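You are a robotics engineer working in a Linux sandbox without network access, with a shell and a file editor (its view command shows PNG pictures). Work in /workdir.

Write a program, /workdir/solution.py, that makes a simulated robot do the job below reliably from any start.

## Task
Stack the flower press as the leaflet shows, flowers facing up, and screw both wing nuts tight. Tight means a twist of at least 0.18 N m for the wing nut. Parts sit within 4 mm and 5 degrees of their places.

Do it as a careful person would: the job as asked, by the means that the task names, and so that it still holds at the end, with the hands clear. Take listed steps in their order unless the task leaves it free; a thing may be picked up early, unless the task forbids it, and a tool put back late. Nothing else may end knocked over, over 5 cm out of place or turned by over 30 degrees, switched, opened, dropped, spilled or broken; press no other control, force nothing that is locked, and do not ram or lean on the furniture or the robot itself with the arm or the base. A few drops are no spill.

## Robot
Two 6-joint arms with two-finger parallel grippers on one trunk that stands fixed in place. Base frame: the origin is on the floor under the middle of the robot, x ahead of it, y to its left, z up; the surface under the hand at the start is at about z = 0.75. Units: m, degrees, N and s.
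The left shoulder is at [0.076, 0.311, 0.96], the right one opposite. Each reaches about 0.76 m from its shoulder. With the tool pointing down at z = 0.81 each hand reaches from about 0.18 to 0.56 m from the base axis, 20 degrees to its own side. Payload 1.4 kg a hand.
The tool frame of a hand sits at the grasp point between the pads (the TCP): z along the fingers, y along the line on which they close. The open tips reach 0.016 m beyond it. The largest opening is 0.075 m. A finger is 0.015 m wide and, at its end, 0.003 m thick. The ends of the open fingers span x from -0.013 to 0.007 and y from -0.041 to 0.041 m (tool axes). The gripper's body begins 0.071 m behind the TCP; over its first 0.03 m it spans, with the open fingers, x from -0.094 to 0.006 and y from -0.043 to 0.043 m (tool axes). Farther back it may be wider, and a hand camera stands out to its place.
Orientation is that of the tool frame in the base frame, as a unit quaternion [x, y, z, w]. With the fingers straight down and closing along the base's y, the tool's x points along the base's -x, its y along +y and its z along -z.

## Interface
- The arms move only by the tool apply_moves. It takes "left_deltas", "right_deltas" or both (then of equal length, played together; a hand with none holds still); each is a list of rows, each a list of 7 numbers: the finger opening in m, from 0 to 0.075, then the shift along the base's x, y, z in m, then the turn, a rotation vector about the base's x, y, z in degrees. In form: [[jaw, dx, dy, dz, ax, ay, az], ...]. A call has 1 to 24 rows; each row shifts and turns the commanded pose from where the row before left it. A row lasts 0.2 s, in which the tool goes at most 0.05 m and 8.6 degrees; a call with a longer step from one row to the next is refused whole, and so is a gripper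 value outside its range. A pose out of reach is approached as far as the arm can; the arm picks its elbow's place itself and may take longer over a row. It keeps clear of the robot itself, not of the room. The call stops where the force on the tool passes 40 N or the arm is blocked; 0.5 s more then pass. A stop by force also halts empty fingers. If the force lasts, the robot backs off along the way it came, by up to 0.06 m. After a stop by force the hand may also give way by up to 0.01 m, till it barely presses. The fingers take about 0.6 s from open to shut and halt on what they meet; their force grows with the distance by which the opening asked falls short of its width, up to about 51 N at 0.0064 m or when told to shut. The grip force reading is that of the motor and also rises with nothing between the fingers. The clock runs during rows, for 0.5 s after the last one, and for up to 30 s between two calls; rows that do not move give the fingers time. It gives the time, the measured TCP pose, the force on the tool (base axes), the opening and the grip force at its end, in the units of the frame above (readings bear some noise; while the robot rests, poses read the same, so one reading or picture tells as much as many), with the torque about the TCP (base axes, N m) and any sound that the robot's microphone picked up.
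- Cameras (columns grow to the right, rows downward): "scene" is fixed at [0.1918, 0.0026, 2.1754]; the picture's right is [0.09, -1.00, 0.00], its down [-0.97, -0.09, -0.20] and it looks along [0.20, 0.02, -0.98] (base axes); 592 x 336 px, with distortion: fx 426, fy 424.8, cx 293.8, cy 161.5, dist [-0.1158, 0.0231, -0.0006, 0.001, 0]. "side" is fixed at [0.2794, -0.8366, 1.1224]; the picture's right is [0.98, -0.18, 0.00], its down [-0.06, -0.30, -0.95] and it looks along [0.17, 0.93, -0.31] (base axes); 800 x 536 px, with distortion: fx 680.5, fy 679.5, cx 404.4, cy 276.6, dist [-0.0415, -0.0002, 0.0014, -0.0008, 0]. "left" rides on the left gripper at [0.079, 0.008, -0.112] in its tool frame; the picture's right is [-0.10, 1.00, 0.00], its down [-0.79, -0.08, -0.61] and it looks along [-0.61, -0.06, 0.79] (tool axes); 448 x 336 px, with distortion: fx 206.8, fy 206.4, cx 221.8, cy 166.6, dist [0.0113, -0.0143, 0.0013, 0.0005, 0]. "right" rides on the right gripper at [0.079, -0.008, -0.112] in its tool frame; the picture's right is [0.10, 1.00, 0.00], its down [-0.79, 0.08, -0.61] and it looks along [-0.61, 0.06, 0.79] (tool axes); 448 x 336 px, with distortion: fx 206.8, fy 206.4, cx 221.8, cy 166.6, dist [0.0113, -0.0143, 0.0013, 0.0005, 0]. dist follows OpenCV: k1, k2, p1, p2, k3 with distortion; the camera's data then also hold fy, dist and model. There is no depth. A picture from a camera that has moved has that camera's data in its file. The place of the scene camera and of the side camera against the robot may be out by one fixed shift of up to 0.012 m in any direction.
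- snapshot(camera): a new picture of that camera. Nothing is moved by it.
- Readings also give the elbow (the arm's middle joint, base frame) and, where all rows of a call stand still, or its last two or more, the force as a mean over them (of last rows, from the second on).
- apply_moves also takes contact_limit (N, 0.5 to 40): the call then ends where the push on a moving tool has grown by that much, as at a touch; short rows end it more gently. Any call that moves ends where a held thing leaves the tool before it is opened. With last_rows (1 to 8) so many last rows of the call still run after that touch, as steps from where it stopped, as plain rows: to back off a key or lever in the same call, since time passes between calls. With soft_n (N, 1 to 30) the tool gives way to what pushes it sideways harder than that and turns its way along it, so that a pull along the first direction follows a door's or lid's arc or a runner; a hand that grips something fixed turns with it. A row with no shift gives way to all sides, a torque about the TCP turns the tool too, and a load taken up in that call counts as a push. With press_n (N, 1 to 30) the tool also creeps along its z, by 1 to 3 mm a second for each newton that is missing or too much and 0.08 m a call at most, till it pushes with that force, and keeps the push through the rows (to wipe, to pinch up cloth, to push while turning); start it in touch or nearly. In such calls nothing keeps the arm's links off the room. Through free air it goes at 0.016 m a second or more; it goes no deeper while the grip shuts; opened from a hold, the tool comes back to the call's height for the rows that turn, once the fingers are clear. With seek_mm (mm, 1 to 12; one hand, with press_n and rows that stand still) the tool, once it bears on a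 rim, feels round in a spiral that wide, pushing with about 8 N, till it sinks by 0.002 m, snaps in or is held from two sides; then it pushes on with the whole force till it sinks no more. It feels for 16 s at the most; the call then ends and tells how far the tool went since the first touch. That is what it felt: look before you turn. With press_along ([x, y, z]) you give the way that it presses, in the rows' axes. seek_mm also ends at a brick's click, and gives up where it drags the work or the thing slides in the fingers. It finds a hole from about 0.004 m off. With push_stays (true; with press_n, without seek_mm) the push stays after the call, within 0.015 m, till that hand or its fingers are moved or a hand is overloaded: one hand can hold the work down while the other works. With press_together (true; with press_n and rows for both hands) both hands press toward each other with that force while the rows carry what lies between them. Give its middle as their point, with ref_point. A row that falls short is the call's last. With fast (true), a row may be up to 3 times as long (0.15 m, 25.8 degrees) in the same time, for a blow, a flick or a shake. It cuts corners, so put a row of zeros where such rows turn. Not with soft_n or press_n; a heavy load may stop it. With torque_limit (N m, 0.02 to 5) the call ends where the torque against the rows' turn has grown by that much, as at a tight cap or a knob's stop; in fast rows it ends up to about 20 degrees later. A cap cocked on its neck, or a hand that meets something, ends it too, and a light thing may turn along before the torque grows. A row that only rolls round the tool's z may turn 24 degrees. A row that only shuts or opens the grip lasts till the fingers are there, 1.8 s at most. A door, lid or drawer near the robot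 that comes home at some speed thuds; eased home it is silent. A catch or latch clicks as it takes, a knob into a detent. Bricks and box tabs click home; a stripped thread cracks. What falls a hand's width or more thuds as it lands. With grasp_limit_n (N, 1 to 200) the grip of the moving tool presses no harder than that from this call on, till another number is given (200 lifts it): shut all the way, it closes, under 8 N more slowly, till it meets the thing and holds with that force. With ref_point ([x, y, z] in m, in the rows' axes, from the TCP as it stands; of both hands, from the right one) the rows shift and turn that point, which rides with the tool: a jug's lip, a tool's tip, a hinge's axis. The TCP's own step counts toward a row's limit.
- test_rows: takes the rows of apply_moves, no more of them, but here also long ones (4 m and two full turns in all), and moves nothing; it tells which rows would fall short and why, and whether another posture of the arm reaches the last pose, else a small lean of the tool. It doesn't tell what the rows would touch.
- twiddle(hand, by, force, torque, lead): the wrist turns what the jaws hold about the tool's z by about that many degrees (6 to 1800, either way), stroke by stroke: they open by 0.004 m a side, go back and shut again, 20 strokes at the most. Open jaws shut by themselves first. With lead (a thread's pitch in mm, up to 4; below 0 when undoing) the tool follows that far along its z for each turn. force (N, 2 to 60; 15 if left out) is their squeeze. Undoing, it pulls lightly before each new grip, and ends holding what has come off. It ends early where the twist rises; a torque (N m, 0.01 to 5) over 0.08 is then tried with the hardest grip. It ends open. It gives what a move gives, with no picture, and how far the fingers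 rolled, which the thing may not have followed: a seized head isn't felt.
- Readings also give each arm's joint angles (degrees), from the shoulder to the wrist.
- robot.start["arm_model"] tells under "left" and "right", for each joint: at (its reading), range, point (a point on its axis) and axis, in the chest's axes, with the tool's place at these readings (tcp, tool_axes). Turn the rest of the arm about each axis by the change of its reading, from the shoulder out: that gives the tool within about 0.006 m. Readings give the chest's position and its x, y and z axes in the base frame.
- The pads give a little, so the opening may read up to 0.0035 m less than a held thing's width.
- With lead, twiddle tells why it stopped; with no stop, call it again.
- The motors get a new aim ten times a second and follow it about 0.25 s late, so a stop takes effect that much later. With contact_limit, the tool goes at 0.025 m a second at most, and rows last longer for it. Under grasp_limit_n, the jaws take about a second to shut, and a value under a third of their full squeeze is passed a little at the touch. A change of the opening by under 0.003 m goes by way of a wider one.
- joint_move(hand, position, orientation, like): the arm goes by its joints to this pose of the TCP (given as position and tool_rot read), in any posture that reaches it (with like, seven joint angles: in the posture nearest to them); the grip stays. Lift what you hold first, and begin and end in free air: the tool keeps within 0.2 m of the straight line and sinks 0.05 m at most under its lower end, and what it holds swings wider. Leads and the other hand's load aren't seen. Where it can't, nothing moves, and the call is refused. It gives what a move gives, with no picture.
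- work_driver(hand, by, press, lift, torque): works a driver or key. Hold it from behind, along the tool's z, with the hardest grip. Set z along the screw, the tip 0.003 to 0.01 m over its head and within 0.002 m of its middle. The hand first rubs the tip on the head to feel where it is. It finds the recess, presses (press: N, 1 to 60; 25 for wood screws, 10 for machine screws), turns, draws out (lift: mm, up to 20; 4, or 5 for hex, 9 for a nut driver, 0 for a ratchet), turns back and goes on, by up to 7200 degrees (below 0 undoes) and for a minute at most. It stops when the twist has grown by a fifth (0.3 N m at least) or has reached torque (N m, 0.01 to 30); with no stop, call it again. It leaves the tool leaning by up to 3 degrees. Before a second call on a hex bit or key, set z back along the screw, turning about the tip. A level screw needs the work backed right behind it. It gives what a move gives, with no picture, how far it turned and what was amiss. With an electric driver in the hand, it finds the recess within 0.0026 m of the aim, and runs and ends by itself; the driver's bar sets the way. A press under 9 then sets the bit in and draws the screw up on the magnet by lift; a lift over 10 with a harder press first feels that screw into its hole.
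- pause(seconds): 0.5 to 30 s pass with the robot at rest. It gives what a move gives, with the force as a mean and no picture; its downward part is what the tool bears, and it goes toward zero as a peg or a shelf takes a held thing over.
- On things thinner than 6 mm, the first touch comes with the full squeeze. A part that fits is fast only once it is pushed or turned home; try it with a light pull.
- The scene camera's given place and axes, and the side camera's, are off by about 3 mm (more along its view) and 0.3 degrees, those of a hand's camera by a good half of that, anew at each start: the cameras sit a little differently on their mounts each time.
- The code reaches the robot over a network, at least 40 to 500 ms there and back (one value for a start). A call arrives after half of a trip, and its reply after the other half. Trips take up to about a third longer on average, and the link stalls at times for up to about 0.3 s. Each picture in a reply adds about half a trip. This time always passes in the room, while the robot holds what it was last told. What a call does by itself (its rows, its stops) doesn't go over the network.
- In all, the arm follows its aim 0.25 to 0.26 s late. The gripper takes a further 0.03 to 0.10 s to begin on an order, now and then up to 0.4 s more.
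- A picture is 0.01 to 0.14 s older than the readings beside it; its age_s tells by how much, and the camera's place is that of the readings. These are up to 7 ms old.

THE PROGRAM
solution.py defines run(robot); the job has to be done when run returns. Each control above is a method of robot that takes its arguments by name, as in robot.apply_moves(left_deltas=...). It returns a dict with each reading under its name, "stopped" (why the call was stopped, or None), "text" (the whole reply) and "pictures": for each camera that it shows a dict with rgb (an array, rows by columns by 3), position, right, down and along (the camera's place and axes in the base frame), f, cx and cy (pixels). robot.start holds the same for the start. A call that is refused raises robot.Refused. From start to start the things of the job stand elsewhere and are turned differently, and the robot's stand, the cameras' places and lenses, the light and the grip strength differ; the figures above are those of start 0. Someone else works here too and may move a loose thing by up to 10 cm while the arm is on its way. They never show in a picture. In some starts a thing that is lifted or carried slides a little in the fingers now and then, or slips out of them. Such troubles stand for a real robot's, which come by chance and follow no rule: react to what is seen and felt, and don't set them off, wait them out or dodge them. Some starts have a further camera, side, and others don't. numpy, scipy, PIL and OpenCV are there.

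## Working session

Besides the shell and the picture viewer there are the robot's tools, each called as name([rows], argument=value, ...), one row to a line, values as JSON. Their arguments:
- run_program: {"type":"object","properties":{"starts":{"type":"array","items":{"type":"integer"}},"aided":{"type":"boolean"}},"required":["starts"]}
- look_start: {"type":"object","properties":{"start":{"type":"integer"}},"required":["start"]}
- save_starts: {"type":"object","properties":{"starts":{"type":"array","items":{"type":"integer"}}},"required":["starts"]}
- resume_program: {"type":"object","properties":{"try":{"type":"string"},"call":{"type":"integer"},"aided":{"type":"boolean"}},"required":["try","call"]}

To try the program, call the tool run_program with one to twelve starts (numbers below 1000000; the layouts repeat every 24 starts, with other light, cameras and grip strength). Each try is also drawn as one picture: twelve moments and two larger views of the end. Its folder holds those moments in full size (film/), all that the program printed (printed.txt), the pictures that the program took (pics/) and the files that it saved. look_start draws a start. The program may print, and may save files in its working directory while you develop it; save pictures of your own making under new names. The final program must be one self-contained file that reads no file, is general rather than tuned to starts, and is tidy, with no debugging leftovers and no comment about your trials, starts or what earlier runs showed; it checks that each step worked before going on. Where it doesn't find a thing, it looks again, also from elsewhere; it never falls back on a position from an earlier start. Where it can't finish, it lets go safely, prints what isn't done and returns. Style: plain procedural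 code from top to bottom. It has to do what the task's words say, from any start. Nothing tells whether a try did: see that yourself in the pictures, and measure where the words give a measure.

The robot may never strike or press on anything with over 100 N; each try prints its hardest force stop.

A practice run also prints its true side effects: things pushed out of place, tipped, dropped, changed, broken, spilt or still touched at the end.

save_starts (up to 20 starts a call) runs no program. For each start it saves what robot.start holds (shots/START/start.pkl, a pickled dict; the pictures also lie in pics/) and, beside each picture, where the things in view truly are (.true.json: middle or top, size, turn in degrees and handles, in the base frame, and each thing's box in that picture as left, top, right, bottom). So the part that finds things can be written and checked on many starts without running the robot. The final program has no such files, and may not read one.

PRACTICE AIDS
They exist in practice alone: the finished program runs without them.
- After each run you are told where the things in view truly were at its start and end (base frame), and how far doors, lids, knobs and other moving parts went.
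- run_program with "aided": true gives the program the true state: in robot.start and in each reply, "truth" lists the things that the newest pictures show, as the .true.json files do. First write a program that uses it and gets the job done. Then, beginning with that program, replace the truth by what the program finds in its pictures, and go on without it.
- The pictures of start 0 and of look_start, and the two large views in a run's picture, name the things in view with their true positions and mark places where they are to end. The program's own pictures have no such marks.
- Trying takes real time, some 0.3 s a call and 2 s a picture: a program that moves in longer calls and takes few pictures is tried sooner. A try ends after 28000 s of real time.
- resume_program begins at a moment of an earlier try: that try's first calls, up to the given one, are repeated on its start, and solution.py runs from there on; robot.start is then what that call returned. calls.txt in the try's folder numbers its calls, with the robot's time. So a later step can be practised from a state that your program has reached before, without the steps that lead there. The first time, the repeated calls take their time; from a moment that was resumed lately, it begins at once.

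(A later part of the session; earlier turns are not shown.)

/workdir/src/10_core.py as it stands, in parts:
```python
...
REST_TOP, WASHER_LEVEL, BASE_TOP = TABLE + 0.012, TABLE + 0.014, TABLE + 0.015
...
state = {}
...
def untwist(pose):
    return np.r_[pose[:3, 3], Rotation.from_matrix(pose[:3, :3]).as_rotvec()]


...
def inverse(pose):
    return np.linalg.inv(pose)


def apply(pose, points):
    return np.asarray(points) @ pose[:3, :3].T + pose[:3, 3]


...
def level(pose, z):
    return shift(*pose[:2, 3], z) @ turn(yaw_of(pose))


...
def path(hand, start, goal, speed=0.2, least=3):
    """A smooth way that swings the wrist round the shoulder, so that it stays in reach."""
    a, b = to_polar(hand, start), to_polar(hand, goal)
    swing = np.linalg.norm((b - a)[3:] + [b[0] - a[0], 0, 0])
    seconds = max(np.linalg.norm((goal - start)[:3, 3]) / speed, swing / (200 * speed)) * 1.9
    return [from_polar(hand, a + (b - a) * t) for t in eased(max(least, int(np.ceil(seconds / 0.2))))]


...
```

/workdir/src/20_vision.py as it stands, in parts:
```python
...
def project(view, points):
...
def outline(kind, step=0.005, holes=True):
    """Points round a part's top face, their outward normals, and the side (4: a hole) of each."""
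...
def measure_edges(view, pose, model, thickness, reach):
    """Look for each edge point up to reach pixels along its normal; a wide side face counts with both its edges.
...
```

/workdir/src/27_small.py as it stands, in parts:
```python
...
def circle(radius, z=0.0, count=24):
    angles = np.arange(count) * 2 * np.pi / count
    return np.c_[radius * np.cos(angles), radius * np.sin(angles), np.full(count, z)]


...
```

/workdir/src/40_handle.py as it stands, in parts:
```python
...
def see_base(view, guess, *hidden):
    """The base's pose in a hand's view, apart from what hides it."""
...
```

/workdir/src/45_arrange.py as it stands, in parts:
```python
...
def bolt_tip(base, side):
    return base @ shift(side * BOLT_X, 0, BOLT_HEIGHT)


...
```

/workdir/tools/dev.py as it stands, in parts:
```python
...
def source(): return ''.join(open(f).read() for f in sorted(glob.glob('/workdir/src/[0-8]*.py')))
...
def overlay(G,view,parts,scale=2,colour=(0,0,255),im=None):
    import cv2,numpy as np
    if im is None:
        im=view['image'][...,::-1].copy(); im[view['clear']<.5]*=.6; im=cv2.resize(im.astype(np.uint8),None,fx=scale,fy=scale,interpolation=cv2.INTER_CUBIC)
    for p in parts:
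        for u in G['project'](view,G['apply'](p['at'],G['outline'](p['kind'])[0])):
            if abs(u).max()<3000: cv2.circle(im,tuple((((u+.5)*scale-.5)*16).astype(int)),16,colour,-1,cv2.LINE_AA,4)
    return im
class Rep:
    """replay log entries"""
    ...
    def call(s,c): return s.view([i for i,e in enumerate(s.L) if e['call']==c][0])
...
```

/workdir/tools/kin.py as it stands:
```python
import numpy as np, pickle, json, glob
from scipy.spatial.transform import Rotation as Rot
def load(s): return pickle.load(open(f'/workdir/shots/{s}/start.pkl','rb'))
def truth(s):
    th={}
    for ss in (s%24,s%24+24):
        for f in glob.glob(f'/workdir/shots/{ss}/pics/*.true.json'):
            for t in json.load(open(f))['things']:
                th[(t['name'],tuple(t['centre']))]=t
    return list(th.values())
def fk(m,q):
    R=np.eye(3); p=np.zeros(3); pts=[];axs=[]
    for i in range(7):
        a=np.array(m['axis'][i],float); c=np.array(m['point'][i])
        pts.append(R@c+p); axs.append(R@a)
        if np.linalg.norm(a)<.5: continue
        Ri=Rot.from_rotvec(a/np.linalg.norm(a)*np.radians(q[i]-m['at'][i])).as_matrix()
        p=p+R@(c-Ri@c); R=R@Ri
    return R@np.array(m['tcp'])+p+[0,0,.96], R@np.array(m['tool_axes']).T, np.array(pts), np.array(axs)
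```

```bash
cd /workdir && cat src/20_vision.py src/27_small.py
```

```text
# ---------------------------------------------------------------- pictures

def given_pose(picture):
    pose = shift(*picture['position'])
    pose[:3, :3] = Rotation.from_matrix(np.array([picture[axis] for axis in ('right', 'down', 'along')]).T).as_matrix()
    return pose


def camera_on(hand, tool, errors=None):
    errors = state['errors'][hand] if errors is None else errors
    return tool @ state['mount'][hand] @ twist(errors[13:19])


def project(view, points):
    local = apply(inverse(view['at']), points)
    depth = np.maximum(local[..., 2], 1e-3)
    x, y = local[..., 0] / depth, local[..., 1] / depth
    lens = view['lens']
    k1, k2, p1, p2, k3 = lens.get('dist', np.zeros(5))
    r2 = np.minimum(x * x + y * y, 2.5)
    radial = 1 + r2 * (k1 + r2 * (k2 + r2 * k3))
    u = x * radial + 2 * p1 * x * y + p2 * (r2 + 2 * x * x)
    v = y * radial + 2 * p2 * x * y + p1 * (r2 + 2 * y * y)
    return np.stack([lens['f'] * u + lens['cx'], lens.get('fy', lens['f']) * v + lens['cy']], -1)


def sample(image, pixels, border=cv2.BORDER_REPLICATE):
    grid = np.clip(pixels, -999, 9999).astype(np.float32).reshape(len(pixels), -1, 2)
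    return cv2.remap(image, grid, None, cv2.INTER_LINEAR, borderMode=border).reshape(pixels.shape[:-1] + image.shape[2:])


def seen(view, pixels):
    return sample(view['clear'], pixels, cv2.BORDER_CONSTANT) > 0.99


def without(view, *bodies, margin=3):
    """The view, less what these convex bodies (arrays of points) hide."""
    hidden = np.zeros(view['clear'].shape, np.uint8)
    for points in bodies:
        depth = apply(inverse(view['at']), points)[:, 2] - 0.01
        front, behind = np.flatnonzero(depth > 0), np.flatnonzero(depth <= 0)
        if not len(front):
            continue
        cuts = [(points[i] * depth[j] - points[j] * depth[i]) / (depth[j] - depth[i]) for i in front for j in behind]
        pixels = project(view, np.array([*points[front], *cuts]))
        hull = cv2.convexHull(pixels.round().astype(np.int32))
        cv2.fillPoly(hidden, [hull], 1)
        cv2.polylines(hidden, [hull], True, 1, max(1, 2 * margin - 1))
    return {**view, 'clear': view['clear'] * (1 - hidden)}


def gripper_bodies(opening):
    """The fingers and the gripper's body, as points in the tool frame."""
    finger = [(0.004, 0, 0.016), (-0.006, 0, 0.016), (0.004, 0.003, 0.016), (0.004, 0.014, -0.03),
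              (0.004, 0.026, -0.064), (0.004, 0, -0.064), (-0.04, 0.003, -0.028), (-0.088, 0.008, -0.06)]
    body = [(x, y, z) for x in (0.004, -0.094) for y in (-0.045, 0.045) for z in (-0.064, -0.13)]
    return [np.array(body)] + [(np.array(finger) + [0, opening / 2, 0]) * [1, side, 1] for side in (1, -1)]


def arm_bodies(hand):
    """The links of an arm, as points in the base frame."""
    tool = tool_at(hand)
    centre = apply(tool, -WRIST_TO_TCP)
    joints = [shoulder(hand), state['reply'][hand + '_elbow'], centre - 0.074 * tool[:3, 2], centre - [0, 0, 0.11]]
    ball = np.array(list(itertools.product((-0.04, 0.04), repeat=3)))
    links = [np.r_[ball + a, ball + b] for a, b in zip(joints, joints[1:])]
    return links + [apply(tool, body) for body in (*gripper_bodies(OPEN), ball / 2 + state['mount'][hand][:3, 3])]


def take_view(camera):
    picture = state['robot'].snapshot(camera=camera)['pictures'][camera]
    image = picture['rgb'].astype(np.float32)
    clear = np.zeros(image.shape[:2], np.float32)
    clear[2:-2, 2:-2] = 1
    view = {'camera': camera, 'image': image, 'clear': clear, 'bloom': 0.0,
            'lens': {key: picture[key] for key in ('f', 'fy', 'cx', 'cy', 'dist') if key in picture}}
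    if camera not in SIDE:
        view.update(given=given_pose(picture), at=given_pose(picture) @ twist(state['scene_twist']))
        return without(view, *arm_bodies('left'), *arm_bodies('right'), margin=1)
    reading = given_pose(picture) @ inverse(state['mount'][camera])
    tool = true_pose(camera, reading)
    view.update(reading=reading, tool=tool, at=camera_on(camera, tool), bloom=state['errors'][camera][19])
    return without(view, *(apply(tool, body) for body in gripper_bodies(width_of(camera))), margin=5)


def from_above(view, frame, size, step):
    """The picture laid on the xy plane of a frame (rows along x), and where it is valid."""
    x, y = np.meshgrid(*(np.arange(-s / 2, s / 2 + step / 2, step) for s in size), indexing='ij')
    pixels = project(view, apply(frame, np.stack([x, y, 0 * x], -1)))
    return sample(view['image'], pixels), seen(view, pixels)


# ---------------------------------------------------------------- fitting outlines

def outline(kind, step=0.005, holes=True):
    """Points round a part's top face, their outward normals, and the side (4: a hole) of each."""
    length, width, _ = SIZE[kind]
    rows = []
    for side, (nx, ny) in enumerate([(1, 0), (-1, 0), (0, 1), (0, -1)]):
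        half = (width if nx else length) / 2 - 0.004
        for s in np.linspace(-half, half, int(2 * half / step * (1.5 if nx else 1)) + 1):
            rows.append((nx * length / 2 + abs(ny) * s, ny * width / 2 + abs(nx) * s, 0, nx, ny, 0, side))
    if holes and kind != 'base':
        for x, angle in itertools.product((BOLT_X, -BOLT_X), np.arange(12) * np.pi / 6):
            nx, ny = np.cos(angle), np.sin(angle)
            rows.append((x - nx * HOLE_RADIUS, -ny * HOLE_RADIUS, 0, nx, ny, 0, 4))
    rows = np.array(rows)
    return rows[:, :3], rows[:, 3:6], rows[:, 6].astype(int)


def contrast(inside, outside, any_colour):
    """How much an edge stands out; a face counts as brighter than its visible sides and the table."""
    step = inside - outside
    brighter = step.mean(-1)
    return np.where(any_colour, np.maximum(brighter, 0.8 * np.sqrt((step ** 2).mean(-1))), brighter)


def measure_edges(view, pose, model, thickness, reach):
    """Look for each edge point up to reach pixels along its normal; a wide side face counts with both its edges.

    Gives the pixels by which the edge lies outside the model (nan where there is none), their
    derivatives by a twist of the part, and which points are in view.
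    """
    local, local_normals, sides = model
    points, normals = apply(pose, local), local_normals @ pose[:3, :3].T
    pixels = project(view, points)
    moves = np.stack([project(view, points + 1e-4 * axis) - pixels for axis in pose[:3, :3].T], -1) / 1e-4
    along = np.einsum('nij,nj->ni', moves, np.cross([0, 0, 1], local_normals))
    across = np.stack([along[:, 1], -along[:, 0]], -1) / (np.linalg.norm(along, axis=1, keepdims=True) + 1e-9)
    gradient = np.einsum('ni,nij->nj', across, moves)
    flip = np.sign((gradient * local_normals).sum(1, keepdims=True))
    across, gradient = across * flip, gradient * flip

    offsets = np.arange(-reach - 1.25, reach + 1.3, 0.5)
    image = cv2.GaussianBlur(view['image'], (0, 0), 0.5 + reach / 12)
    feet = project(view, points - thickness * pose[:3, 2])
    side_hidden = ((view['at'][:3, 3] - points) * normals).sum(1) < 0
    side_wide = (((feet - pixels) * across).sum(1) > 3.5) & (sides < 4) & (local[:, 2] == 0) & seen(view, feet)
    upper, lower = (sample(image, p[:, None] + across[:, None] * offsets[:, None]) for p in (pixels, feet))
    both = np.prod([np.maximum(contrast(p[:, :-3], p[:, 3:], True) - 3, 0) for p in (upper, lower)], axis=0) ** 0.5
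    strength = contrast(upper[:, :-3], upper[:, 3:], side_hidden[:, None])
    strength = np.where(side_wide[:, None], np.maximum(strength, 0) + 0.7 * both, strength)
    middles = offsets[1:-4] + 0.75
    before, here, after = strength[:, :-2], strength[:, 1:-1], strength[:, 2:]
    peaks = (here >= before) & (here > after) & (here > 5)
    merit = np.where(peaks, np.sqrt(np.clip(here, 0, 60)) * np.exp(-0.8 * (middles / reach) ** 2), 0)
    best = np.arange(len(local)), merit.argmax(1)
    found = middles[best[1]] + 0.25 * (before - after)[best] / np.minimum((before - 2 * here + after)[best], -1e-6)
    visible = seen(view, pixels) & seen(view, pixels + 2 * across) & seen(view, pixels - 2 * across)
    visible &= (sides < 4) | ((gradient * local_normals).sum(1) * HOLE_RADIUS > 2)
    usable = visible & (merit[best] > 0) & seen(view, pixels + across * np.clip(found, -reach, reach)[:, None])
    return np.where(usable, found - view['bloom'], np.nan), np.c_[gradient, np.cross(local, gradient)], visible


def weights_for(misses, scale):
    return np.where(np.isnan(misses), 0, 1 / (1 + (np.nan_to_num(misses) / scale) ** 2) ** 2)


def refine(view, part, freedom, reaches=(6, 4, 2.5, 2.5, 2), pivot=0.0):
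    """Fit a part's pose to the edges in a view. Its 'fit' is the share of the outline that agrees.

    The freedom is that of a twist about a pivot on the part's long axis.
    """
    model = part.get('outline') or outline(part['kind'])
    prior = adjoint(shift(-pivot)).T @ np.diag(freedom ** -2.0) @ adjoint(shift(-pivot))
    pose = part['at']
    for reach in reaches:
        misses, slopes, visible = measure_edges(view, pose, model, SIZE[part['kind']][2], reach)
        step = np.zeros(6)
        for scale in (reach, reach / 2, reach / 3):
            weighted = slopes.T * weights_for(misses - slopes @ step, scale)
            pull = prior @ untwist(inverse(part['at']) @ pose)
            step = np.linalg.solve(weighted @ slopes + prior, weighted @ np.nan_to_num(misses) - pull)
        pose = pose @ twist(step)
    agree = np.abs(np.nan_to_num(misses - slopes @ step, nan=9)) < 1
    sides = [agree[visible & (model[2] == side)] for side in range(5)]
    left = np.nan_to_num(misses - slopes @ step)
    equations = np.c_[slopes, np.ones(len(left)), left] * np.sqrt(weights_for(misses - slopes @ step, 0.7))[:, None]
    return {**part, 'at': pose, 'fit': agree.sum() / max(visible.sum(), 20), 'equations': equations,
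            'sides': np.array([s.mean() if len(s) > 3 else np.nan for s in sides])}


def sound(fit, least=0.75):
    return fit['fit'] > least and not np.any(fit['sides'][:4] < 0.35)


def search(view, parts, pivot, freedom, any_colour=False):
    """The twist about a pivot that lays the outlines of the parts best on the picture."""
    points, normals = [], []
    for part in parts:
        local, local_normals, sides = part.get('outline') or outline(part['kind'], 0.012, holes=False)
        local, local_normals = (np.r_[rows, rows[sides < 2]] for rows in (local, local_normals))
        pose = inverse(pivot) @ part['at']
        points.append(apply(pose, local))
        normals.append(local_normals @ pose[:3, :3].T)
    points, normals = np.concatenate(points), np.concatenate(normals)
    image = cv2.GaussianBlur(view['image'], (0, 0), 1.2)
    dice = np.random.default_rng(0)
    mean, deviation = np.zeros(6), np.diag(freedom)
    for gap in np.linspace(max(0.007, freedom[0]), 0.002, 12):
        tries = mean + dice.standard_normal((400, 6)) @ deviation
        turns = Rotation.from_rotvec(tries[:, 3:]).as_matrix().transpose(0, 2, 1)
        pixels = [project(view, apply(pivot, (points + side * gap * normals) @ turns + tries[:, None, :3]))
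                  for side in (-1, 1)]
        inside, outside = (sample(image, p) for p in pixels)
        evidence = np.clip(contrast(inside, outside, any_colour) / 40, -0.5, 1) * (inside.max(-1) > 90)
        scores = np.where(seen(view, pixels[0]) & seen(view, pixels[1]), evidence, 0.4).sum(1)
        elite = tries[np.argsort(((tries / freedom) ** 2).sum(1) * 0.5 - scores)[:25]]
        mean = elite.mean(0)
        deviation = np.linalg.cholesky(0.85 * np.cov(elite.T) + 0.15 * deviation.T @ deviation).T
    return pivot @ twist(mean) @ inverse(pivot)


# ---------------------------------------------------------------- the whole table

MAP_MIDDLE, MAP_SIZE, MAP_STEP = (0.54, 0.0), (0.72, 1.44), 0.002


def map_pixels(points):
    """Column and row on the map of the table."""
    return ((np.asarray(points)[..., :2] - MAP_MIDDLE + np.array(MAP_SIZE) / 2) / MAP_STEP)[..., ::-1]


def table_map(view, z):
    return from_above(view, shift(*MAP_MIDDLE, z), MAP_SIZE, MAP_STEP)


def rectangles(image, bright):
    """The likeliest places on the map for bright rectangles of the parts' sizes, best first."""
    image = cv2.GaussianBlur(image, (0, 0), 0.7)
    dx, dy = (cv2.Sobel(image, -1, axis, 1 - axis, ksize=1) for axis in (0, 1))
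    tensor = np.dstack([(dx * dx).sum(2), 2 * (dx * dy).sum(2), (dy * dy).sum(2)]).reshape(-1, 3)
    solid = cv2.morphologyEx(bright.astype(np.uint8), cv2.MORPH_CLOSE, np.ones((7, 7)))
    middles = np.flatnonzero(cv2.distanceTransform(solid, cv2.DIST_L2, 3) * MAP_STEP > 0.016)[::2]
    columns, candidates = image.shape[1], []
    for kind in ('base', 'board', 'spacer'):
        points, normals, sides = outline(kind, 0.016, holes=False)
        face = face_points({'kind': kind, 'at': np.eye(4)}, (0.9, 0.65), (5, 3))
        scores, angles = np.zeros(bright.size, np.float32), np.zeros(bright.size)
        for angle in range(0, 180, 2):
            rim, inside = ((apply(turn(angle), p)[:, :2] / MAP_STEP).round().astype(int) @ [columns, 1]
                           for p in (points, face))
            spots = middles[solid.take(middles[:, None] + inside, mode='clip').sum(1) >= len(inside) - 1]
            nx, ny, _ = apply(turn(angle), normals).T
            power = (tensor.take(spots[:, None] + rim, axis=0, mode='clip') * np.c_[nx * nx, nx * ny, ny * ny]).sum(2)
            edge = [np.sqrt(np.clip(power[:, sides == side] / 2500, 0, 1)).mean(1) for side in range(4)]
            score = 0.2 * (edge[0] + edge[1]) + 0.6 * np.sqrt(edge[2] * edge[3])
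            better = score > scores[spots]
            scores[spots[better]], angles[spots[better]] = score[better], angle
        scores = scores.reshape(bright.shape)
        for row, column in np.argwhere((scores > 0.55) & (scores == cv2.dilate(scores, np.ones((7, 7))))):
            x, y = np.array([row, column]) * MAP_STEP + MAP_MIDDLE - np.array(MAP_SIZE) / 2
            pose = shift(x, y, REST_TOP + 0.003) @ turn(angles[row * columns + column])
            candidates.append({'kind': kind, 'at': pose, 'score': scores[row, column]})
    return sorted(candidates, key=lambda candidate: -candidate['score'])


def colour_name(view, part):
    """Which blotter this is, told by its flower; 'spacer' for a plain face."""
    pixels = project(view, face_points(part, (0.72, 0.7), (48, 13)))
    colours = sample(view['image'], pixels)[seen(view, pixels)]
    if len(colours) < 300:
        return None
    paper = np.percentile(colours, 75, axis=0)
    shade = np.log((colours + 8) / (paper + 8))
    tint = shade - shade.mean(1, keepdims=True)
    petals = (np.linalg.norm(tint, axis=1) > 0.12) & (tint[:, 1] < 0.4 * np.abs(tint).max(1)) & (shade.mean(1) < -0.12)
    if petals.mean() < 0.04:
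        return 'spacer'
    red, green, blue = colours[petals].mean(0)
    hue = np.degrees(np.arctan2(np.sqrt(3) * (green - blue), 2 * red - green - blue))
    return 'yellow' if hue > 8 else 'pink' if hue > -45 else 'blue'


def overlap(part, other, margin=0.0):
    return (depth_inside(other, face_points(part)) > -margin).mean()


def light_and_dark(image, valid):
    """Masks of what is bright enough to be a part, and of what is as dark as the table."""
    light = image.max(2)
    rows, columns = (slice(*sorted(map_pixels([(0.34, -0.45), (0.68, 0.45)])[:, i].astype(int))) for i in (1, 0))
    usual = np.percentile(light[rows, columns][valid[rows, columns]], 40)
    ground = cv2.morphologyEx(cv2.blur(light, (7, 7)), cv2.MORPH_OPEN, np.ones((91, 91)))
    dark = light < 1.25 * np.clip(ground, 0.85 * usual, 1.2 * usual) + 8
    pale = cv2.morphologyEx((~dark | ~valid).astype(np.uint8), cv2.MORPH_CLOSE, np.ones((5, 5)))
    leaflet_and_walls = cv2.morphologyEx(pale, cv2.MORPH_OPEN, np.ones((81, 81))) > 0
    return ~dark & valid & ~leaflet_and_walls, dark & valid


def find_parts(view):
    """The base, the board and the plates that a view of the whole table shows."""
    image, valid = table_map(view, REST_TOP + 0.003)
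    bright, dark = light_and_dark(image, valid)
    candidates = rectangles(image, bright)
    for part in candidates:
        local, normals, _ = outline(part['kind'], 0.01, holes=False)
        part['apart'] = sample(dark.astype(np.float32), map_pixels(apply(part['at'], local + 0.012 * normals))).mean()
    found = []
    for kind, least_score, least_apart in (('base', 0.72, 0.6), ('spacer', 0.85, 0.7), ('board', 0.62, 0.2),
                                           ('spacer', 0.75, 0.55)):
        fits = []
        for part in candidates:
            if part['kind'] != kind or part['score'] < least_score or part['apart'] < least_apart:
                continue
            if any(overlap(part, other) > (0.5 if other['kind'] == 'base' else 0.75) for other in found):
                continue
            fit = refine(view, part, spread([5, 5, 0.1], [0.1, 0.1, 3]), (2, 1.5, 1.5))
            if kind == 'spacer':
                found.append(fit)
            elif kind == 'base' or colour_name(view, fit) not in BLOTTERS:
                fits.append(fit)
        if fits:
            found.append(max(fits, key=lambda fit: fit['score'] - 0.12 * np.any(fit['sides'][:2] < 0.2)))
    bare = without(view, *(corners(part) for part in found if part['kind'] == 'board'), margin=2)
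    found = [{**part, 'kind': colour_name(bare, part)} if part['kind'] == 'spacer' else part for part in found]
    for part in found:
        part['covered'] = any(other['kind'] == 'board' and other is not part and overlap(other, part, 0.004) > 0
                              for other in found if part['kind'])
    return [part for part in found if part['kind']]




# ---------------------------------------------------------------- seeing washers and wing nuts

def circle(radius, z=0.0, count=24):
    angles = np.arange(count) * 2 * np.pi / count
    return np.c_[radius * np.cos(angles), radius * np.sin(angles), np.full(count, z)]


def solids(kind):
    """The convex bodies of a washer or a wing nut; z counts from the top of the ring."""
    radius, _, height = RINGS[kind]
    wing = np.array([(x, y, z) for x, z in WING for y in (-0.00125, 0.00125)])
    return [np.r_[circle(radius), circle(radius, -height)]] + ([wing, wing * [-1, 1, 1]] if kind == 'nut' else [])


def on_level(view, point, z):
    """Where the camera's ray through a point meets a height."""
    eye = view['at'][:3, 3]
    return eye + (point - eye) * (z - eye[2]) / (point[2] - eye[2])


def peaks_of(scores, least, apart):
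    peaks = np.argwhere((scores > least) & (scores == cv2.dilate(scores, np.ones((apart, apart)))))
    return sorted(peaks, key=lambda peak: -scores[tuple(peak)])


def ring_scores(view, kind, frame, size, step):
    """How well the edges round each place on a frame's xy plane follow the two circles of a ring."""
    margin = round(0.014 / step)
    image, valid = from_above(view, frame, np.array(size) + 2 * margin * step, step)
    shade, tint = shade_and_tint(image)
    colour = cv2.GaussianBlur(np.dstack([shade, 2 * tint]), (0, 0), 0.0004 / step)
    slope = (np.gradient(colour, axis=0) + 1j * np.gradient(colour, axis=1)) * 0.001 / step
    power = cv2.GaussianBlur((np.abs(slope) ** 2).sum(-1), (0, 0), 0.001 / step)
    field = (slope ** 2).sum(-1) * valid / (power + 0.04 ** 2)
    x, y = np.mgrid[-margin:margin + 1, -margin:margin + 1] * step
    outer, inner = (np.exp(-((np.hypot(x, y) - radius) / max(step, 0.0005)) ** 2) for radius in RINGS[kind][:2])
    kernel = np.exp(2j * np.arctan2(y, x)) * (0.65 * outer / outer.sum() + 0.35 * inner / inner.sum())
    scores = cv2.filter2D(field.real, -1, kernel.real) + cv2.filter2D(field.imag, -1, kernel.imag)
    return scores[margin:-margin, margin:-margin]


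def ring_near(view, kind, frame, reach):
    """The likeliest ring near the origin of a frame, on its xy plane."""
    step = 0.00025
    scores = ring_scores(view, kind, frame, (2 * reach, 2 * reach), step)
    cell = np.array(np.unravel_index(scores.argmax(), scores.shape))
    return {'kind': kind, 'at': frame @ shift(*cell * step - reach), 'fit': scores.max()}


def find_washers(view, frame, size):
    step = 0.001
    scores = ring_scores(view, 'washer', frame, size, step)
    return [ring_near(view, 'washer', frame @ shift(*peak * step - np.array(size) / 2), 0.002)
            for peak in peaks_of(scores, 0.3, 19)[:8]]


def brass(view):
    """The view as one channel that tells how yellow each pixel is."""
    red, green, blue = np.moveaxis(np.log(view['image'] + 8), -1, 0)
    return {**view, 'image': (red + green) / 2 - blue}


def nut_silhouette(eye, yaw, step, size):
    """What an eye sees of a wing nut at the origin, laid on the xy plane."""
    image = np.zeros((round(size / step) + 1,) * 2, np.uint8)
    for body in solids('nut'):
        body = apply(turn(yaw), body)
        flat = eye[:2] + (body[:, :2] - eye[:2]) * eye[2] / (eye[2] - body[:, 2:])
        cv2.fillConvexPoly(image, cv2.convexHull(((flat[:, ::-1] + size / 2) / step * 16).astype(np.int32)), 255, shift=4)
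    return cv2.GaussianBlur(image.astype(np.float32), (0, 0), np.linalg.norm(eye) / 200 / step)


def nut_near(yellow, frame, reach, step=0.0005):
    """The likeliest wing nut near the origin of a frame, with the top of its boss on the xy plane."""
    size = 0.044
    image, _ = from_above(yellow, frame, (size + 2 * reach,) * 2, step)
    eye = apply(inverse(frame), yellow['at'][:3, 3])
    scores = np.array([cv2.matchTemplate(image, nut_silhouette(eye, yaw, step, size), cv2.TM_CCOEFF_NORMED)
                       for yaw in range(0, 180, 6)])
    yaw, *cell = np.unravel_index(scores.argmax(), scores.shape)
    return {'kind': 'nut', 'at': frame @ shift(*np.array(cell) * step - reach) @ turn(6 * yaw), 'fit': scores.max()}


def find_nuts(view, frame, size):
    step, yellow = 0.002, brass(view)
    image, valid = from_above(yellow, frame, size, step)
    image = cv2.GaussianBlur(image, (0, 0), 2)
    xx, yy, xy = (cv2.Sobel(image, -1, *order) for order in ((2, 0), (0, 2), (1, 1)))
    blobs = (-(xx + yy) / 2 - np.hypot((xx - yy) / 2, xy)) * cv2.erode(valid.astype(np.uint8), np.ones((9, 9)))
    return [nut_near(yellow, frame @ shift(*peak * step - np.array(size) / 2), 0.008)
            for peak in peaks_of(blobs, 0.05, 15)[:12]]
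```

```bash
cd /workdir && cat tools/dev.py tools/st0.py tools/pics.py; tail -22 runs/025_start1/say.txt | cut -c1-200; echo; grep -n -A40 "checkpoint 11" runs/025_start3/say.txt | cut -c1-170; grep -n TROUBLE runs/025_start4/say.txt
```

```text
import sys,glob,time,pickle,json; sys.path.insert(0,'/workdir/tools')
import kin
def source(): return ''.join(open(f).read() for f in sorted(glob.glob('/workdir/src/[0-8]*.py')))
def kind_of(t):
    n=t['name']; return n.split()[0] if 'blotter' in n else 'rest' if n=='drying rest' else 'wrest' if n=='washer rest' else n.split()[-1]
class Fake:
    class Refused(Exception): pass
    def __init__(s,start): s.start=start
    def snapshot(s,camera): return s.start
def overlay(G,view,parts,scale=2,colour=(0,0,255),im=None):
    import cv2,numpy as np
    if im is None:
        im=view['image'][...,::-1].copy(); im[view['clear']<.5]*=.6; im=cv2.resize(im.astype(np.uint8),None,fx=scale,fy=scale,interpolation=cv2.INTER_CUBIC)
    for p in parts:
        for u in G['project'](view,G['apply'](p['at'],G['outline'](p['kind'])[0])):
            if abs(u).max()<3000: cv2.circle(im,tuple((((u+.5)*scale-.5)*16).astype(int)),16,colour,-1,cv2.LINE_AA,4)
    return im
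class Rep:
    """replay log entries"""
    def __init__(s,G,run):
        s.G=G; s.run=run; d=pickle.load(open(f'/workdir/runs/{run}/log.pkl','rb')); s.L=d['log']; s.start=kin.load(0); G['begin'](s); G['state']['mount']=d['mount']
    def view(s,i):
        G=s.G; st=G['state']; e=s.e=s.L[i]; s.i=i; st['reply']=e['r']; st['errors']=e['errors']; st['scene_twist']=e['scene_twist']; st.update(e.get('extra',{}))
        st['shift']={h:G['arm_shift'](h,st['errors'][h]) for h in st['errors']}
        return G['take_view'](e['cam'])
    def call(s,c): return s.view([i for i,e in enumerate(s.L) if e['call']==c][0])
    def snapshot(s,camera): return {'pictures':{camera:{**s.e['pic'],'rgb':rgb_of(s.run,s.i)}}}
def rgb_of(run,i):
    import cv2,os
    fs=sorted((f for f in glob.glob(f'/workdir/runs/{run}/pics/*.png') if '/000_' not in f),key=lambda n:int(os.path.basename(n).split('_')[0]))
    return cv2.imread(fs[i])[...,::-1]
# replay stacking views: st0.py run:call ... ; draws every fit made
import sys; sys.path.insert(0,'/workdir/tools')
from dev import *
exec(source())
ims=[]; _r=refine; FS=[]
def refine(*a,**k):
    f=_r(*a,**k); FS.append(f); return f
SC=float(sys.argv[1])
for a in sys.argv[2:]:
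    run,c,*kind=a.split(':'); R=Rep(globals(),run); v=R.call(int(c)); tag=R.e['tag']; FS.clear(); r=''
    try:
        if tag=='held_over_base': r=(hole_gaps(state['held']['kind'],held_over_base(v['camera']))*1e3).round(1).tolist()
        elif tag=='check_top':
            b=level(state['base'],BASE_TOP); see_base(v,b,corners({'kind':kind[0],'at':b@shift(z=stack_height()+SIZE[kind[0]][2])},.002))
        elif tag=='seen_from_far_end':
            i=R.i; R.view(i-1); k=state['held']['kind']; p=held_over_base(R.e['cam']); R.view(i); FS.clear(); r=(hole_gaps(k,seen_from_far_end(v['camera'],k,p))*1e3).round(1).tolist()
    except Trouble as t: r=t
    best={}
    for f in FS:
        if f['kind'] not in best or np.nansum(f['sides'])>=np.nansum(best[f['kind']]['sides']): best[f['kind']]=f
    print(a,tag,r,[(k,round(float(f['fit']),2),f['sides'].round(1).tolist()) for k,f in best.items()])
    im=overlay(globals(),v,[],SC)
    for k,f in best.items(): overlay(globals(),v,[f],SC,(0,0,255) if k=='base' else (0,255,0),im)
    c=project(v,min((bolt_tip(state['base'],s)[:3,3] for s in(1,-1)),key=lambda p:np.linalg.norm(p-v['at'][:3,3])))
    ims.append(cv2.getRectSubPix(im,(500,420),(float(c[0]*SC),float(c[1]*SC-40))))
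while len(ims)%3: ims.append(ims[0]*0)
cv2.imwrite('view/a.png',np.vstack([np.hstack(ims[i:i+3]) for i in range(0,len(ims),3)]))
import sys,pickle,numpy as np,cv2
# pics.py run cols scale idx...
run,cols,sc=sys.argv[1],int(sys.argv[2]),float(sys.argv[3]); L=pickle.load(open(f'/workdir/runs/{run}/log.pkl','rb'))['log']
idx=[]
for a in sys.argv[4:]:
    if ':' in a: idx+=list(range(len(L)))[slice(*[int(x) if x else None for x in a.split(':')])]
    elif a[0]=='c': lo,hi=(a[1:].split('-')*2)[:2]; idx+=[i for i,e in enumerate(L) if int(lo)<=e['call']<=int(hi)]
    else: idx.append(int(a)%len(L))
ims=[]
for i in idx:
    im=cv2.resize(__import__('dev').rgb_of(run,i)[...,::-1],(int(448*sc),int(336*sc)),interpolation=cv2.INTER_CUBIC if sc>1 else cv2.INTER_AREA)
    cv2.putText(im,'%d c%d %s %s'%(i,L[i]['call'],L[i]['cam'][0],L[i]['tag']),(3,im.shape[0]-5),0,.45,(0,255,255),1); ims.append(im)
while len(ims)%cols: ims.append(ims[0]*0)
cv2.imwrite('/workdir/view/a.png',np.vstack([np.hstack(ims[i:i+cols]) for i in range(0,len(ims),cols)]))
[440 943s]    far [[0.7, -0.0, -16.8], [0.4, 0.0, -6.5]] [0.784, 0.803]
[445 950s]    far [[0.0, 0.0, -24.6], [0.0, 0.7, -25.4]] [0.78, 0.783]
[446 952s] checkpoint 10
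[451 967s] plan right board r 0.528 score -1.2 [-25.  10.   0.]
[453 973s] look right board ('1.00', [-1.3, -1.3, -3.5, 0.43, 0.32, 0.03])
[469 1004s] own [[-6.8, 88.9, 24.6], [-6.9, 86.5, 30.3]] lag [-2.3, -4.1, -6.5]
[471 1008s] own [[4.0, 1.2, 25.3], [3.6, 2.6, 36.8]] lag [-3.3, -1.6, -3.4]
[472 1008s]    far [[4.2, 1.2, 25.7], [3.9, 2.7, 35.9]] [0.827, 0.853]
[474 1010s] own [[-0.7, 0.3, 14.6], [-1.0, 1.2, 26.0]] lag [-3.6, -1.9, -2.3]
[476 1014s] own [[0.7, -1.1, 7.3], [0.3, -0.4, 19.3]] lag [-2.8, -1.3, -0.8]
[478 1018s] own [[-0.4, -0.0, -7.3], [-0.8, 0.7, 4.2]] lag [-2.6, -1.5, -1.1]
[479 1018s] own [[-0.6, -0.0, -7.1], [-0.9, 0.7, 4.2]] lag [-2.6, -1.5, -1.1]
[480 1018s]    far [[-0.4, 0.2, -6.7], [-0.8, 0.9, 3.5]] [0.795, 0.821]
[483 1023s] own [[-0.1, -0.3, -20.4], [-0.5, -0.3, -8.1]] lag [-2.7, -1.8, -0.9]
[484 1023s]    far [[-0.1, 0.1, -20.2], [-0.5, 0.9, -9.0]] [0.782, 0.809]
[489 1030s] TROUBLE the base is not where it was seen
[507 1092s] TROUBLE the base is not where it was seen
[525 1153s] TROUBLE the base is not where it was seen
[543 1215s] TROUBLE the base is not where it was seen
[561 1276s] TROUBLE the base is not where it was seen
[579 1338s] TROUBLE the base is not where it was seen
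[597 1399s] TROUBLE the base is not where it was seen

124:[475 1034s] checkpoint 11
125-[494 1092s] small left washer ('1.27', [334.0, 130.8, 764.0], -154, [1.0, -1.3, -1.0, -90.0])
126-[496 1095s] small left washer ('1.38', [311.5, 178.8, 764.0], 26, [1.5, -0.2, -1.0, -90.0])
127-[498 1099s] small left washer ('1.41', [311.5, 178.8, 764.0], 26, [1.5, -0.2, -1.0, -90.0])
128-[498 1099s] pick left [45.  0.  0.]
129-[500 1104s] small left washer ('1.29', [310.7, 178.3, 764.0], 26, [0.7, -0.7, -1.0, -90.0])
130-[506 1114s] touch left excess 1.4 lag [-0.8, -0.6, 8.1]
131-[508 1116s] small left washer ('1.24', [310.2, 178.0, 764.0], 26, [0.2, -1.0, -1.0, -90.0])
132-[514 1126s] width 0.0186
133-[516 1131s]  ring-tip [-2.4, 1.6, 34.7] fit 1.18 held [-0.3, 0.2, 9.7] lag [-1.6, 0.4, 2.5]
134-[522 1141s] touch left excess 0.8 lag [-1.7, -0.9, 6.1]
135-[524 1143s]  ring-tip [-2.7, 1.2, 16.0] fit 1.09 held [-0.6, 0.2, 9.7] lag [-3.1, 1.0, -6.1]
136-[526 1147s]  ring-tip [1.9, 0.1, 16.7] fit 1.09 held [-0.3, 0.2, 9.7] lag [-1.0, 0.7, 2.4]
137-[528 1151s]  ring-tip [0.2, 0.4, -5.1] fit 0.78 held [-0.3, 0.5, 9.7] lag [-0.7, 0.7, 6.6]
138-[532 1157s] checkpoint 12
139-[535 1165s] small left washer ('1.32', [333.0, 131.0, 764.0], -150, [0.0, -1.0, -1.0, -86.0])
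140-[535 1165s] pick left [55.  0.  0.]
141-[537 1171s] small left washer ('1.23', [333.5, 131.0, 764.0], -154, [0.5, -1.0, -1.0, -90.0])
142-[542 1179s] touch left excess -0.4 lag [-1.2, -0.0, 5.8]
143-[544 1181s] small left washer ('1.32', [332.8, 131.0, 764.0], -154, [-0.2, -1.0, -1.0, -90.0])
144-[549 1190s] width 0.0186
145-[552 1201s]  ring-tip [-3.5, -5.5, 33.2] fit 1.16 held [-1.8, -0.0, 10.5] lag [-1.9, -0.8, 1.5]
146-[557 1209s] touch left excess 2.5 lag [-1.1, -0.2, 7.7]
147-[559 1210s]  ring-tip [0.2, -0.1, 18.8] fit 1.09 held [-1.8, 0.2, 10.5] lag [-0.3, 0.3, -3.2]
148-[561 1214s]  ring-tip [-0.7, 1.3, 13.5] fit 1.08 held [-1.8, 0.2, 10.5] lag [-1.2, 1.0, 2.6]
149-[563 1218s]  ring-tip [-0.1, -0.1, -1.0] fit 0.91 held [-1.8, 0.2, 10.5] lag [-1.0, 1.2, 10.0]
150-[567 1224s] checkpoint 13
151-[570 1231s] small left nut ('0.93', [317.5, 244.5, 758.0], 24, [-0.5, 0.5, -8.5, 0.0])
152-[570 1231s] pick left [33.  5.  0.]
153-[572 1236s] small left nut ('0.91', [317.0, 244.0, 758.0], 18, [-1.0, 0.0, -8.5, -6.0])
154-[578 1246s] touch left excess -3.8 lag [-1.5, -0.7, 8.6]
155-[580 1248s] small left nut ('0.93', [319.0, 245.0, 758.0], 24, [1.0, 1.0, -8.5, 0.0])
156-[587 1260s] width 0.0129
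7:[114 278s] TROUBLE the base is not where it was seen
133:[512 1023s] TROUBLE the base is not where it was seen
141:[549 1103s] TROUBLE the base is not where it was seen
151:[600 1219s] TROUBLE the base is not where it was seen
159:[639 1302s] TROUBLE the base is not where it was seen
```

```bash
cd /workdir && cat > tools/sb0.py <<'E'
# see_base replay: sb0.py scale run:call ...
import sys; sys.path.insert(0,'/workdir/tools')
from dev import *
exec(source())
ims=[]; _r=refine; FS=[]
def refine(*a,**k):
    f=_r(*a,**k); FS.append(f); return f
SC=float(sys.argv[1])
for a in sys.argv[2:]:
    run,c=a.split(':'); R=Rep(globals(),run); v=R.call(int(c)); tag=R.e['tag']; FS.clear(); r='ok'
    try: see_base(v,level(state['base'],BASE_TOP))
    except Trouble as t: r='FAIL'
    print(a,tag,r,[(round(float(f['fit']),2),f['sides'][:4].round(1).tolist(),(untwist(inverse(state['base'])@f['at'])[:3]*1e3).round(1).tolist()) for f in FS])
    im=overlay(globals(),v,[],SC); f=FS[0]
    o=f.get('outline') or outline('base'); m,_,vis=measure_edges(v,f['at'],o,.015,2)
    for u,mi,vi in zip(project(v,apply(f['at'],o[0])),m,vis):
        if vi: cv2.circle(im,tuple((((u+.5)*SC-.5)*16).astype(int)),24,(0,255,0) if abs(mi)<1 else (0,0,255),-1,cv2.LINE_AA,4)
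    c=project(v,min((bolt_tip(state['base'],s)[:3,3] for s in(1,-1)),key=lambda p:np.linalg.norm(p-v['at'][:3,3])))
    ims.append(cv2.getRectSubPix(im,(500,420),(float(c[0]*SC),float(c[1]*SC-20))))
while len(ims)%3: ims.append(ims[0]*0)
cv2.imwrite('view/a.png',np.vstack([np.hstack(ims[i:i+3]) for i in range(0,len(ims),3)]))
E
python3 tools/sb0.py 2 025_start1:489 025_start1:525 025_start4:512 025_start4:549 025_start4:600 025_start4:639; sed -n 1,12p runs/025_start4/say.txt | cut -c1-150;  sed -n 122,175p runs/025_start4/say.txt | cut -c1-150
```

```text
025_start1:489 seen_from_far_end ok [(0.99, [1.0, nan, 1.0, 1.0], [-1.9, 1.2, -1.6])]
025_start1:525 seen_from_far_end ok [(1.0, [1.0, nan, 1.0, 1.0], [-1.1, 1.6, -1.3])]
025_start4:512 gap_now FAIL [(0.58, [nan, 0.8, 0.7, 0.1], [3.6, 0.0, -2.7]), (0.62, [nan, 0.8, 0.5, 0.5], [3.7, 0.9, -2.9]), (0.5, [nan, 0.5, 0.6, 0.5], [4.1, -5.5, -1.0])]
025_start4:549 gap_now FAIL [(0.57, [nan, 1.0, 0.1, 0.4], [-2.0, 0.6, -3.3]), (0.43, [nan, 1.0, 0.0, 0.1], [-2.3, 0.5, -2.5]), (0.46, [nan, 0.9, 0.1, 0.1], [7.4, -1.8, -1.5])]
025_start4:600 gap_now FAIL [(0.75, [nan, 1.0, 0.4, 0.7], [-2.4, 0.6, -3.8]), (0.6, [nan, 0.8, 0.5, 0.4], [3.2, 1.9, -2.3]), (0.74, [nan, 1.0, 0.0, 1.0], [-2.3, 0.0, -4.1])]
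025_start4:639 gap_now FAIL [(0.61, [nan, 1.0, 0.4, 0.3], [-2.2, 0.0, -3.6]), (0.52, [nan, 0.8, 0.7, 0.0], [3.7, -0.5, -3.1]), (0.61, [nan, 0.9, 0.5, 0.3], [8.1, -1.2, -3.4])]
[53 143s] checkpoint 01
[58 152s] small left nut ('0.91', [350.0, 25.0, 758.0], 120, [2.0, 1.0, -8.5, 3.0])
[65 172s] small right nut ('0.91', [599.5, -45.0, 758.0], 132, [2.5, 3.0, -8.5, -2.0])
[70 188s] look right board ('0.99', [-2.7, 5.9, 9.6, 0.6, 0.4, 0.26])
[72 193s] look right board ('0.99', [-1.9, -1.2, 0.1, -0.49, -0.33, -0.12])
[88 223s] checkpoint 02
[114 278s] TROUBLE the base is not where it was seen
[119 291s] checkpoint 03
[120 291s] plan left spacer r 0.305 score -2.4 [-94.  20.   0.]
[123 301s] look left spacer ('1.00', [-1.0, 0.1, -1.0, -0.08, 0.18, -0.15])
[136 324s] own [[-5.5, -84.7, 26.3], [-5.8, -85.7, 35.4]] lag [-0.2, 2.3, -2.1]
[138 327s] own [[3.7, 0.0, 23.3], [3.4, 1.3, 34.1]] lag [0.6, -0.0, -1.2]
[468 922s]    far [[0.2, 0.2, -20.0], [-0.2, -1.1, -8.7]] [0.782, 0.809]
[473 928s]    far [[0.4, 0.3, -21.0], [0.4, 0.6, -20.5]] [0.782, 0.794]
[474 930s] checkpoint 11
[483 960s] small right washer ('1.18', [420.0, -35.0, 764.0], 178, [0.0, 3.0, -1.0, -90.0])
[488 974s] small left washer ('1.05', [424.0, 15.0, 764.0], -2, [1.0, 1.0, -1.0, -90.0])
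[493 989s] small right washer ('1.09', [419.5, -35.0, 764.0], 178, [-0.5, 3.0, -1.0, -90.0])
[493 989s] pick right [-35.   0.   0.]
[495 994s] small right washer ('1.48', [421.5, -36.5, 764.0], 178, [1.5, 1.5, -1.0, -90.0])
[499 1000s] touch right excess 5.7 lag [0.6, 0.4, 7.2]
[501 1002s] small right washer ('1.47', [418.8, -36.5, 764.0], 174, [-2.2, 1.5, -1.0, 86.0])
[509 1014s] width 0.0191
[512 1023s] TROUBLE the base is not where it was seen
[520 1041s] touch right excess 0.8 lag [-0.8, -0.5, 6.4]
[528 1060s] small left washer ('1.09', [424.0, 15.0, 764.0], -2, [1.0, 1.0, -1.0, -90.0])
[530 1068s] pick right [-40.   0.   0.]
[533 1075s] small right washer ('1.39', [420.8, 17.8, 764.0], -2, [-2.2, 3.8, -1.0, -90.0])
[538 1083s] touch right excess -0.0 lag [-1.9, -1.4, 5.3]
[540 1085s] small right washer ('1.65', [421.3, 17.0, 764.0], -2, [-1.7, 3.0, -1.0, -90.0])
[546 1094s] width 0.0187
[549 1103s] TROUBLE the base is not where it was seen
[557 1121s] touch right excess 0.2 lag [-0.7, 0.0, 6.7]
[569 1153s] small right washer ('1.35', [418.8, -38.5, 764.0], 178, [-3.2, 0.5, -1.0, -90.0])
[574 1168s] small left washer ('1.06', [425.0, 14.8, 764.0], -2, [2.0, 0.8, -1.0, -90.0])
[579 1183s] small right washer ('1.25', [418.8, -39.0, 764.0], 178, [-3.2, 0.0, -1.0, -90.0])
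[579 1183s] pick right [-35.   0.   0.]
[581 1188s] small right washer ('1.43', [419.2, -38.2, 764.0], 178, [-2.7, 0.8, -1.0, -90.0])
[586 1195s] touch right excess -0.8 lag [-1.8, -0.5, 5.0]
[588 1197s] small right washer ('1.48', [419.8, -37.7, 764.0], 178, [-2.2, 1.3, -1.0, -90.0])
[597 1211s] width 0.0186
[600 1219s] TROUBLE the base is not where it was seen
[609 1239s] touch right excess 0.3 lag [0.5, -1.5, 5.2]
[617 1258s] small left washer ('1.03', [424.5, 15.0, 764.0], -2, [0.5, 1.0, -1.0, -90.0])
[619 1265s] pick right [-40.   0.   0.]
[622 1273s] small right washer ('1.22', [421.8, 17.3, 764.0], -2, [-2.2, 3.3, -1.0, -90.0])
[627 1281s] touch right excess 0.3 lag [0.7, -1.2, 6.2]
[629 1283s] small right washer ('1.37', [421.5, 17.0, 764.0], -2, [-2.5, 3.0, -1.0, -90.0])
[636 1293s] width 0.0188
[639 1302s] TROUBLE the base is not where it was seen
[647 1320s] touch right excess -0.4 lag [-0.5, 0.0, 5.4]
[659 1352s] small right washer ('1.18', [422.0, -39.7, 764.0], 178, [-3.0, 0.3, -1.0, -89.0])
[664 1367s] small left washer ('1.13', [425.8, 15.3, 764.0], -2, [1.8, 1.3, -1.0, -89.0])
[669 1382s] small right washer ('1.20', [421.8, -39.5, 764.0], -178, [-3.2, 0.5, -1.0, -85.0])
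[669 1382s] pick right [-31.   0.   0.]
[671 1386s] small right washer ('1.43', [422.8, -39.2, 764.0], -178, [-2.2, 0.8, -1.0, -85.0])
[676 1394s] touch right excess -0.4 lag [-0.1, 0.9, 6.2]
[678 1396s] small right washer ('1.50', [422.3, -38.7, 764.0], -178, [-2.7, 1.3, -1.0, -85.0])
[685 1406s] width 0.0187
[688 1415s]  ring-tip [-2.1, 3.3, 31.3] fit 1.20 held [0.0, 0.5, 10.4] lag [-0.7, 0.7, -0.6]
[694 1424s] touch right excess -2.4 lag [0.0, 0.3, 7.8]
[696 1425s]  ring-tip [-4.3, 0.2, 15.5] fit 1.02 held [0.0, 0.5, 10.4] lag [-3.5, 0.1, -6.1]
[698 1429s]  ring-tip [2.4, 1.4, 13.9] fit 1.09 held [0.0, 0.5, 10.4] lag [-0.9, 1.1, -0.1]
[700 1433s]  ring-tip [1.5, 0.8, 1.9] fit 0.84 held [0.3, 0.5, 10.4] lag [0.4, 1.8, 10.5]
[702 1437s]  ring-tip [0.0, 0.1, -5.9] fit 0.94 held [-0.2, 0.8, 10.4] lag [-0.1, 1.1, 2.9]
[706 1442s] checkpoint 12
```

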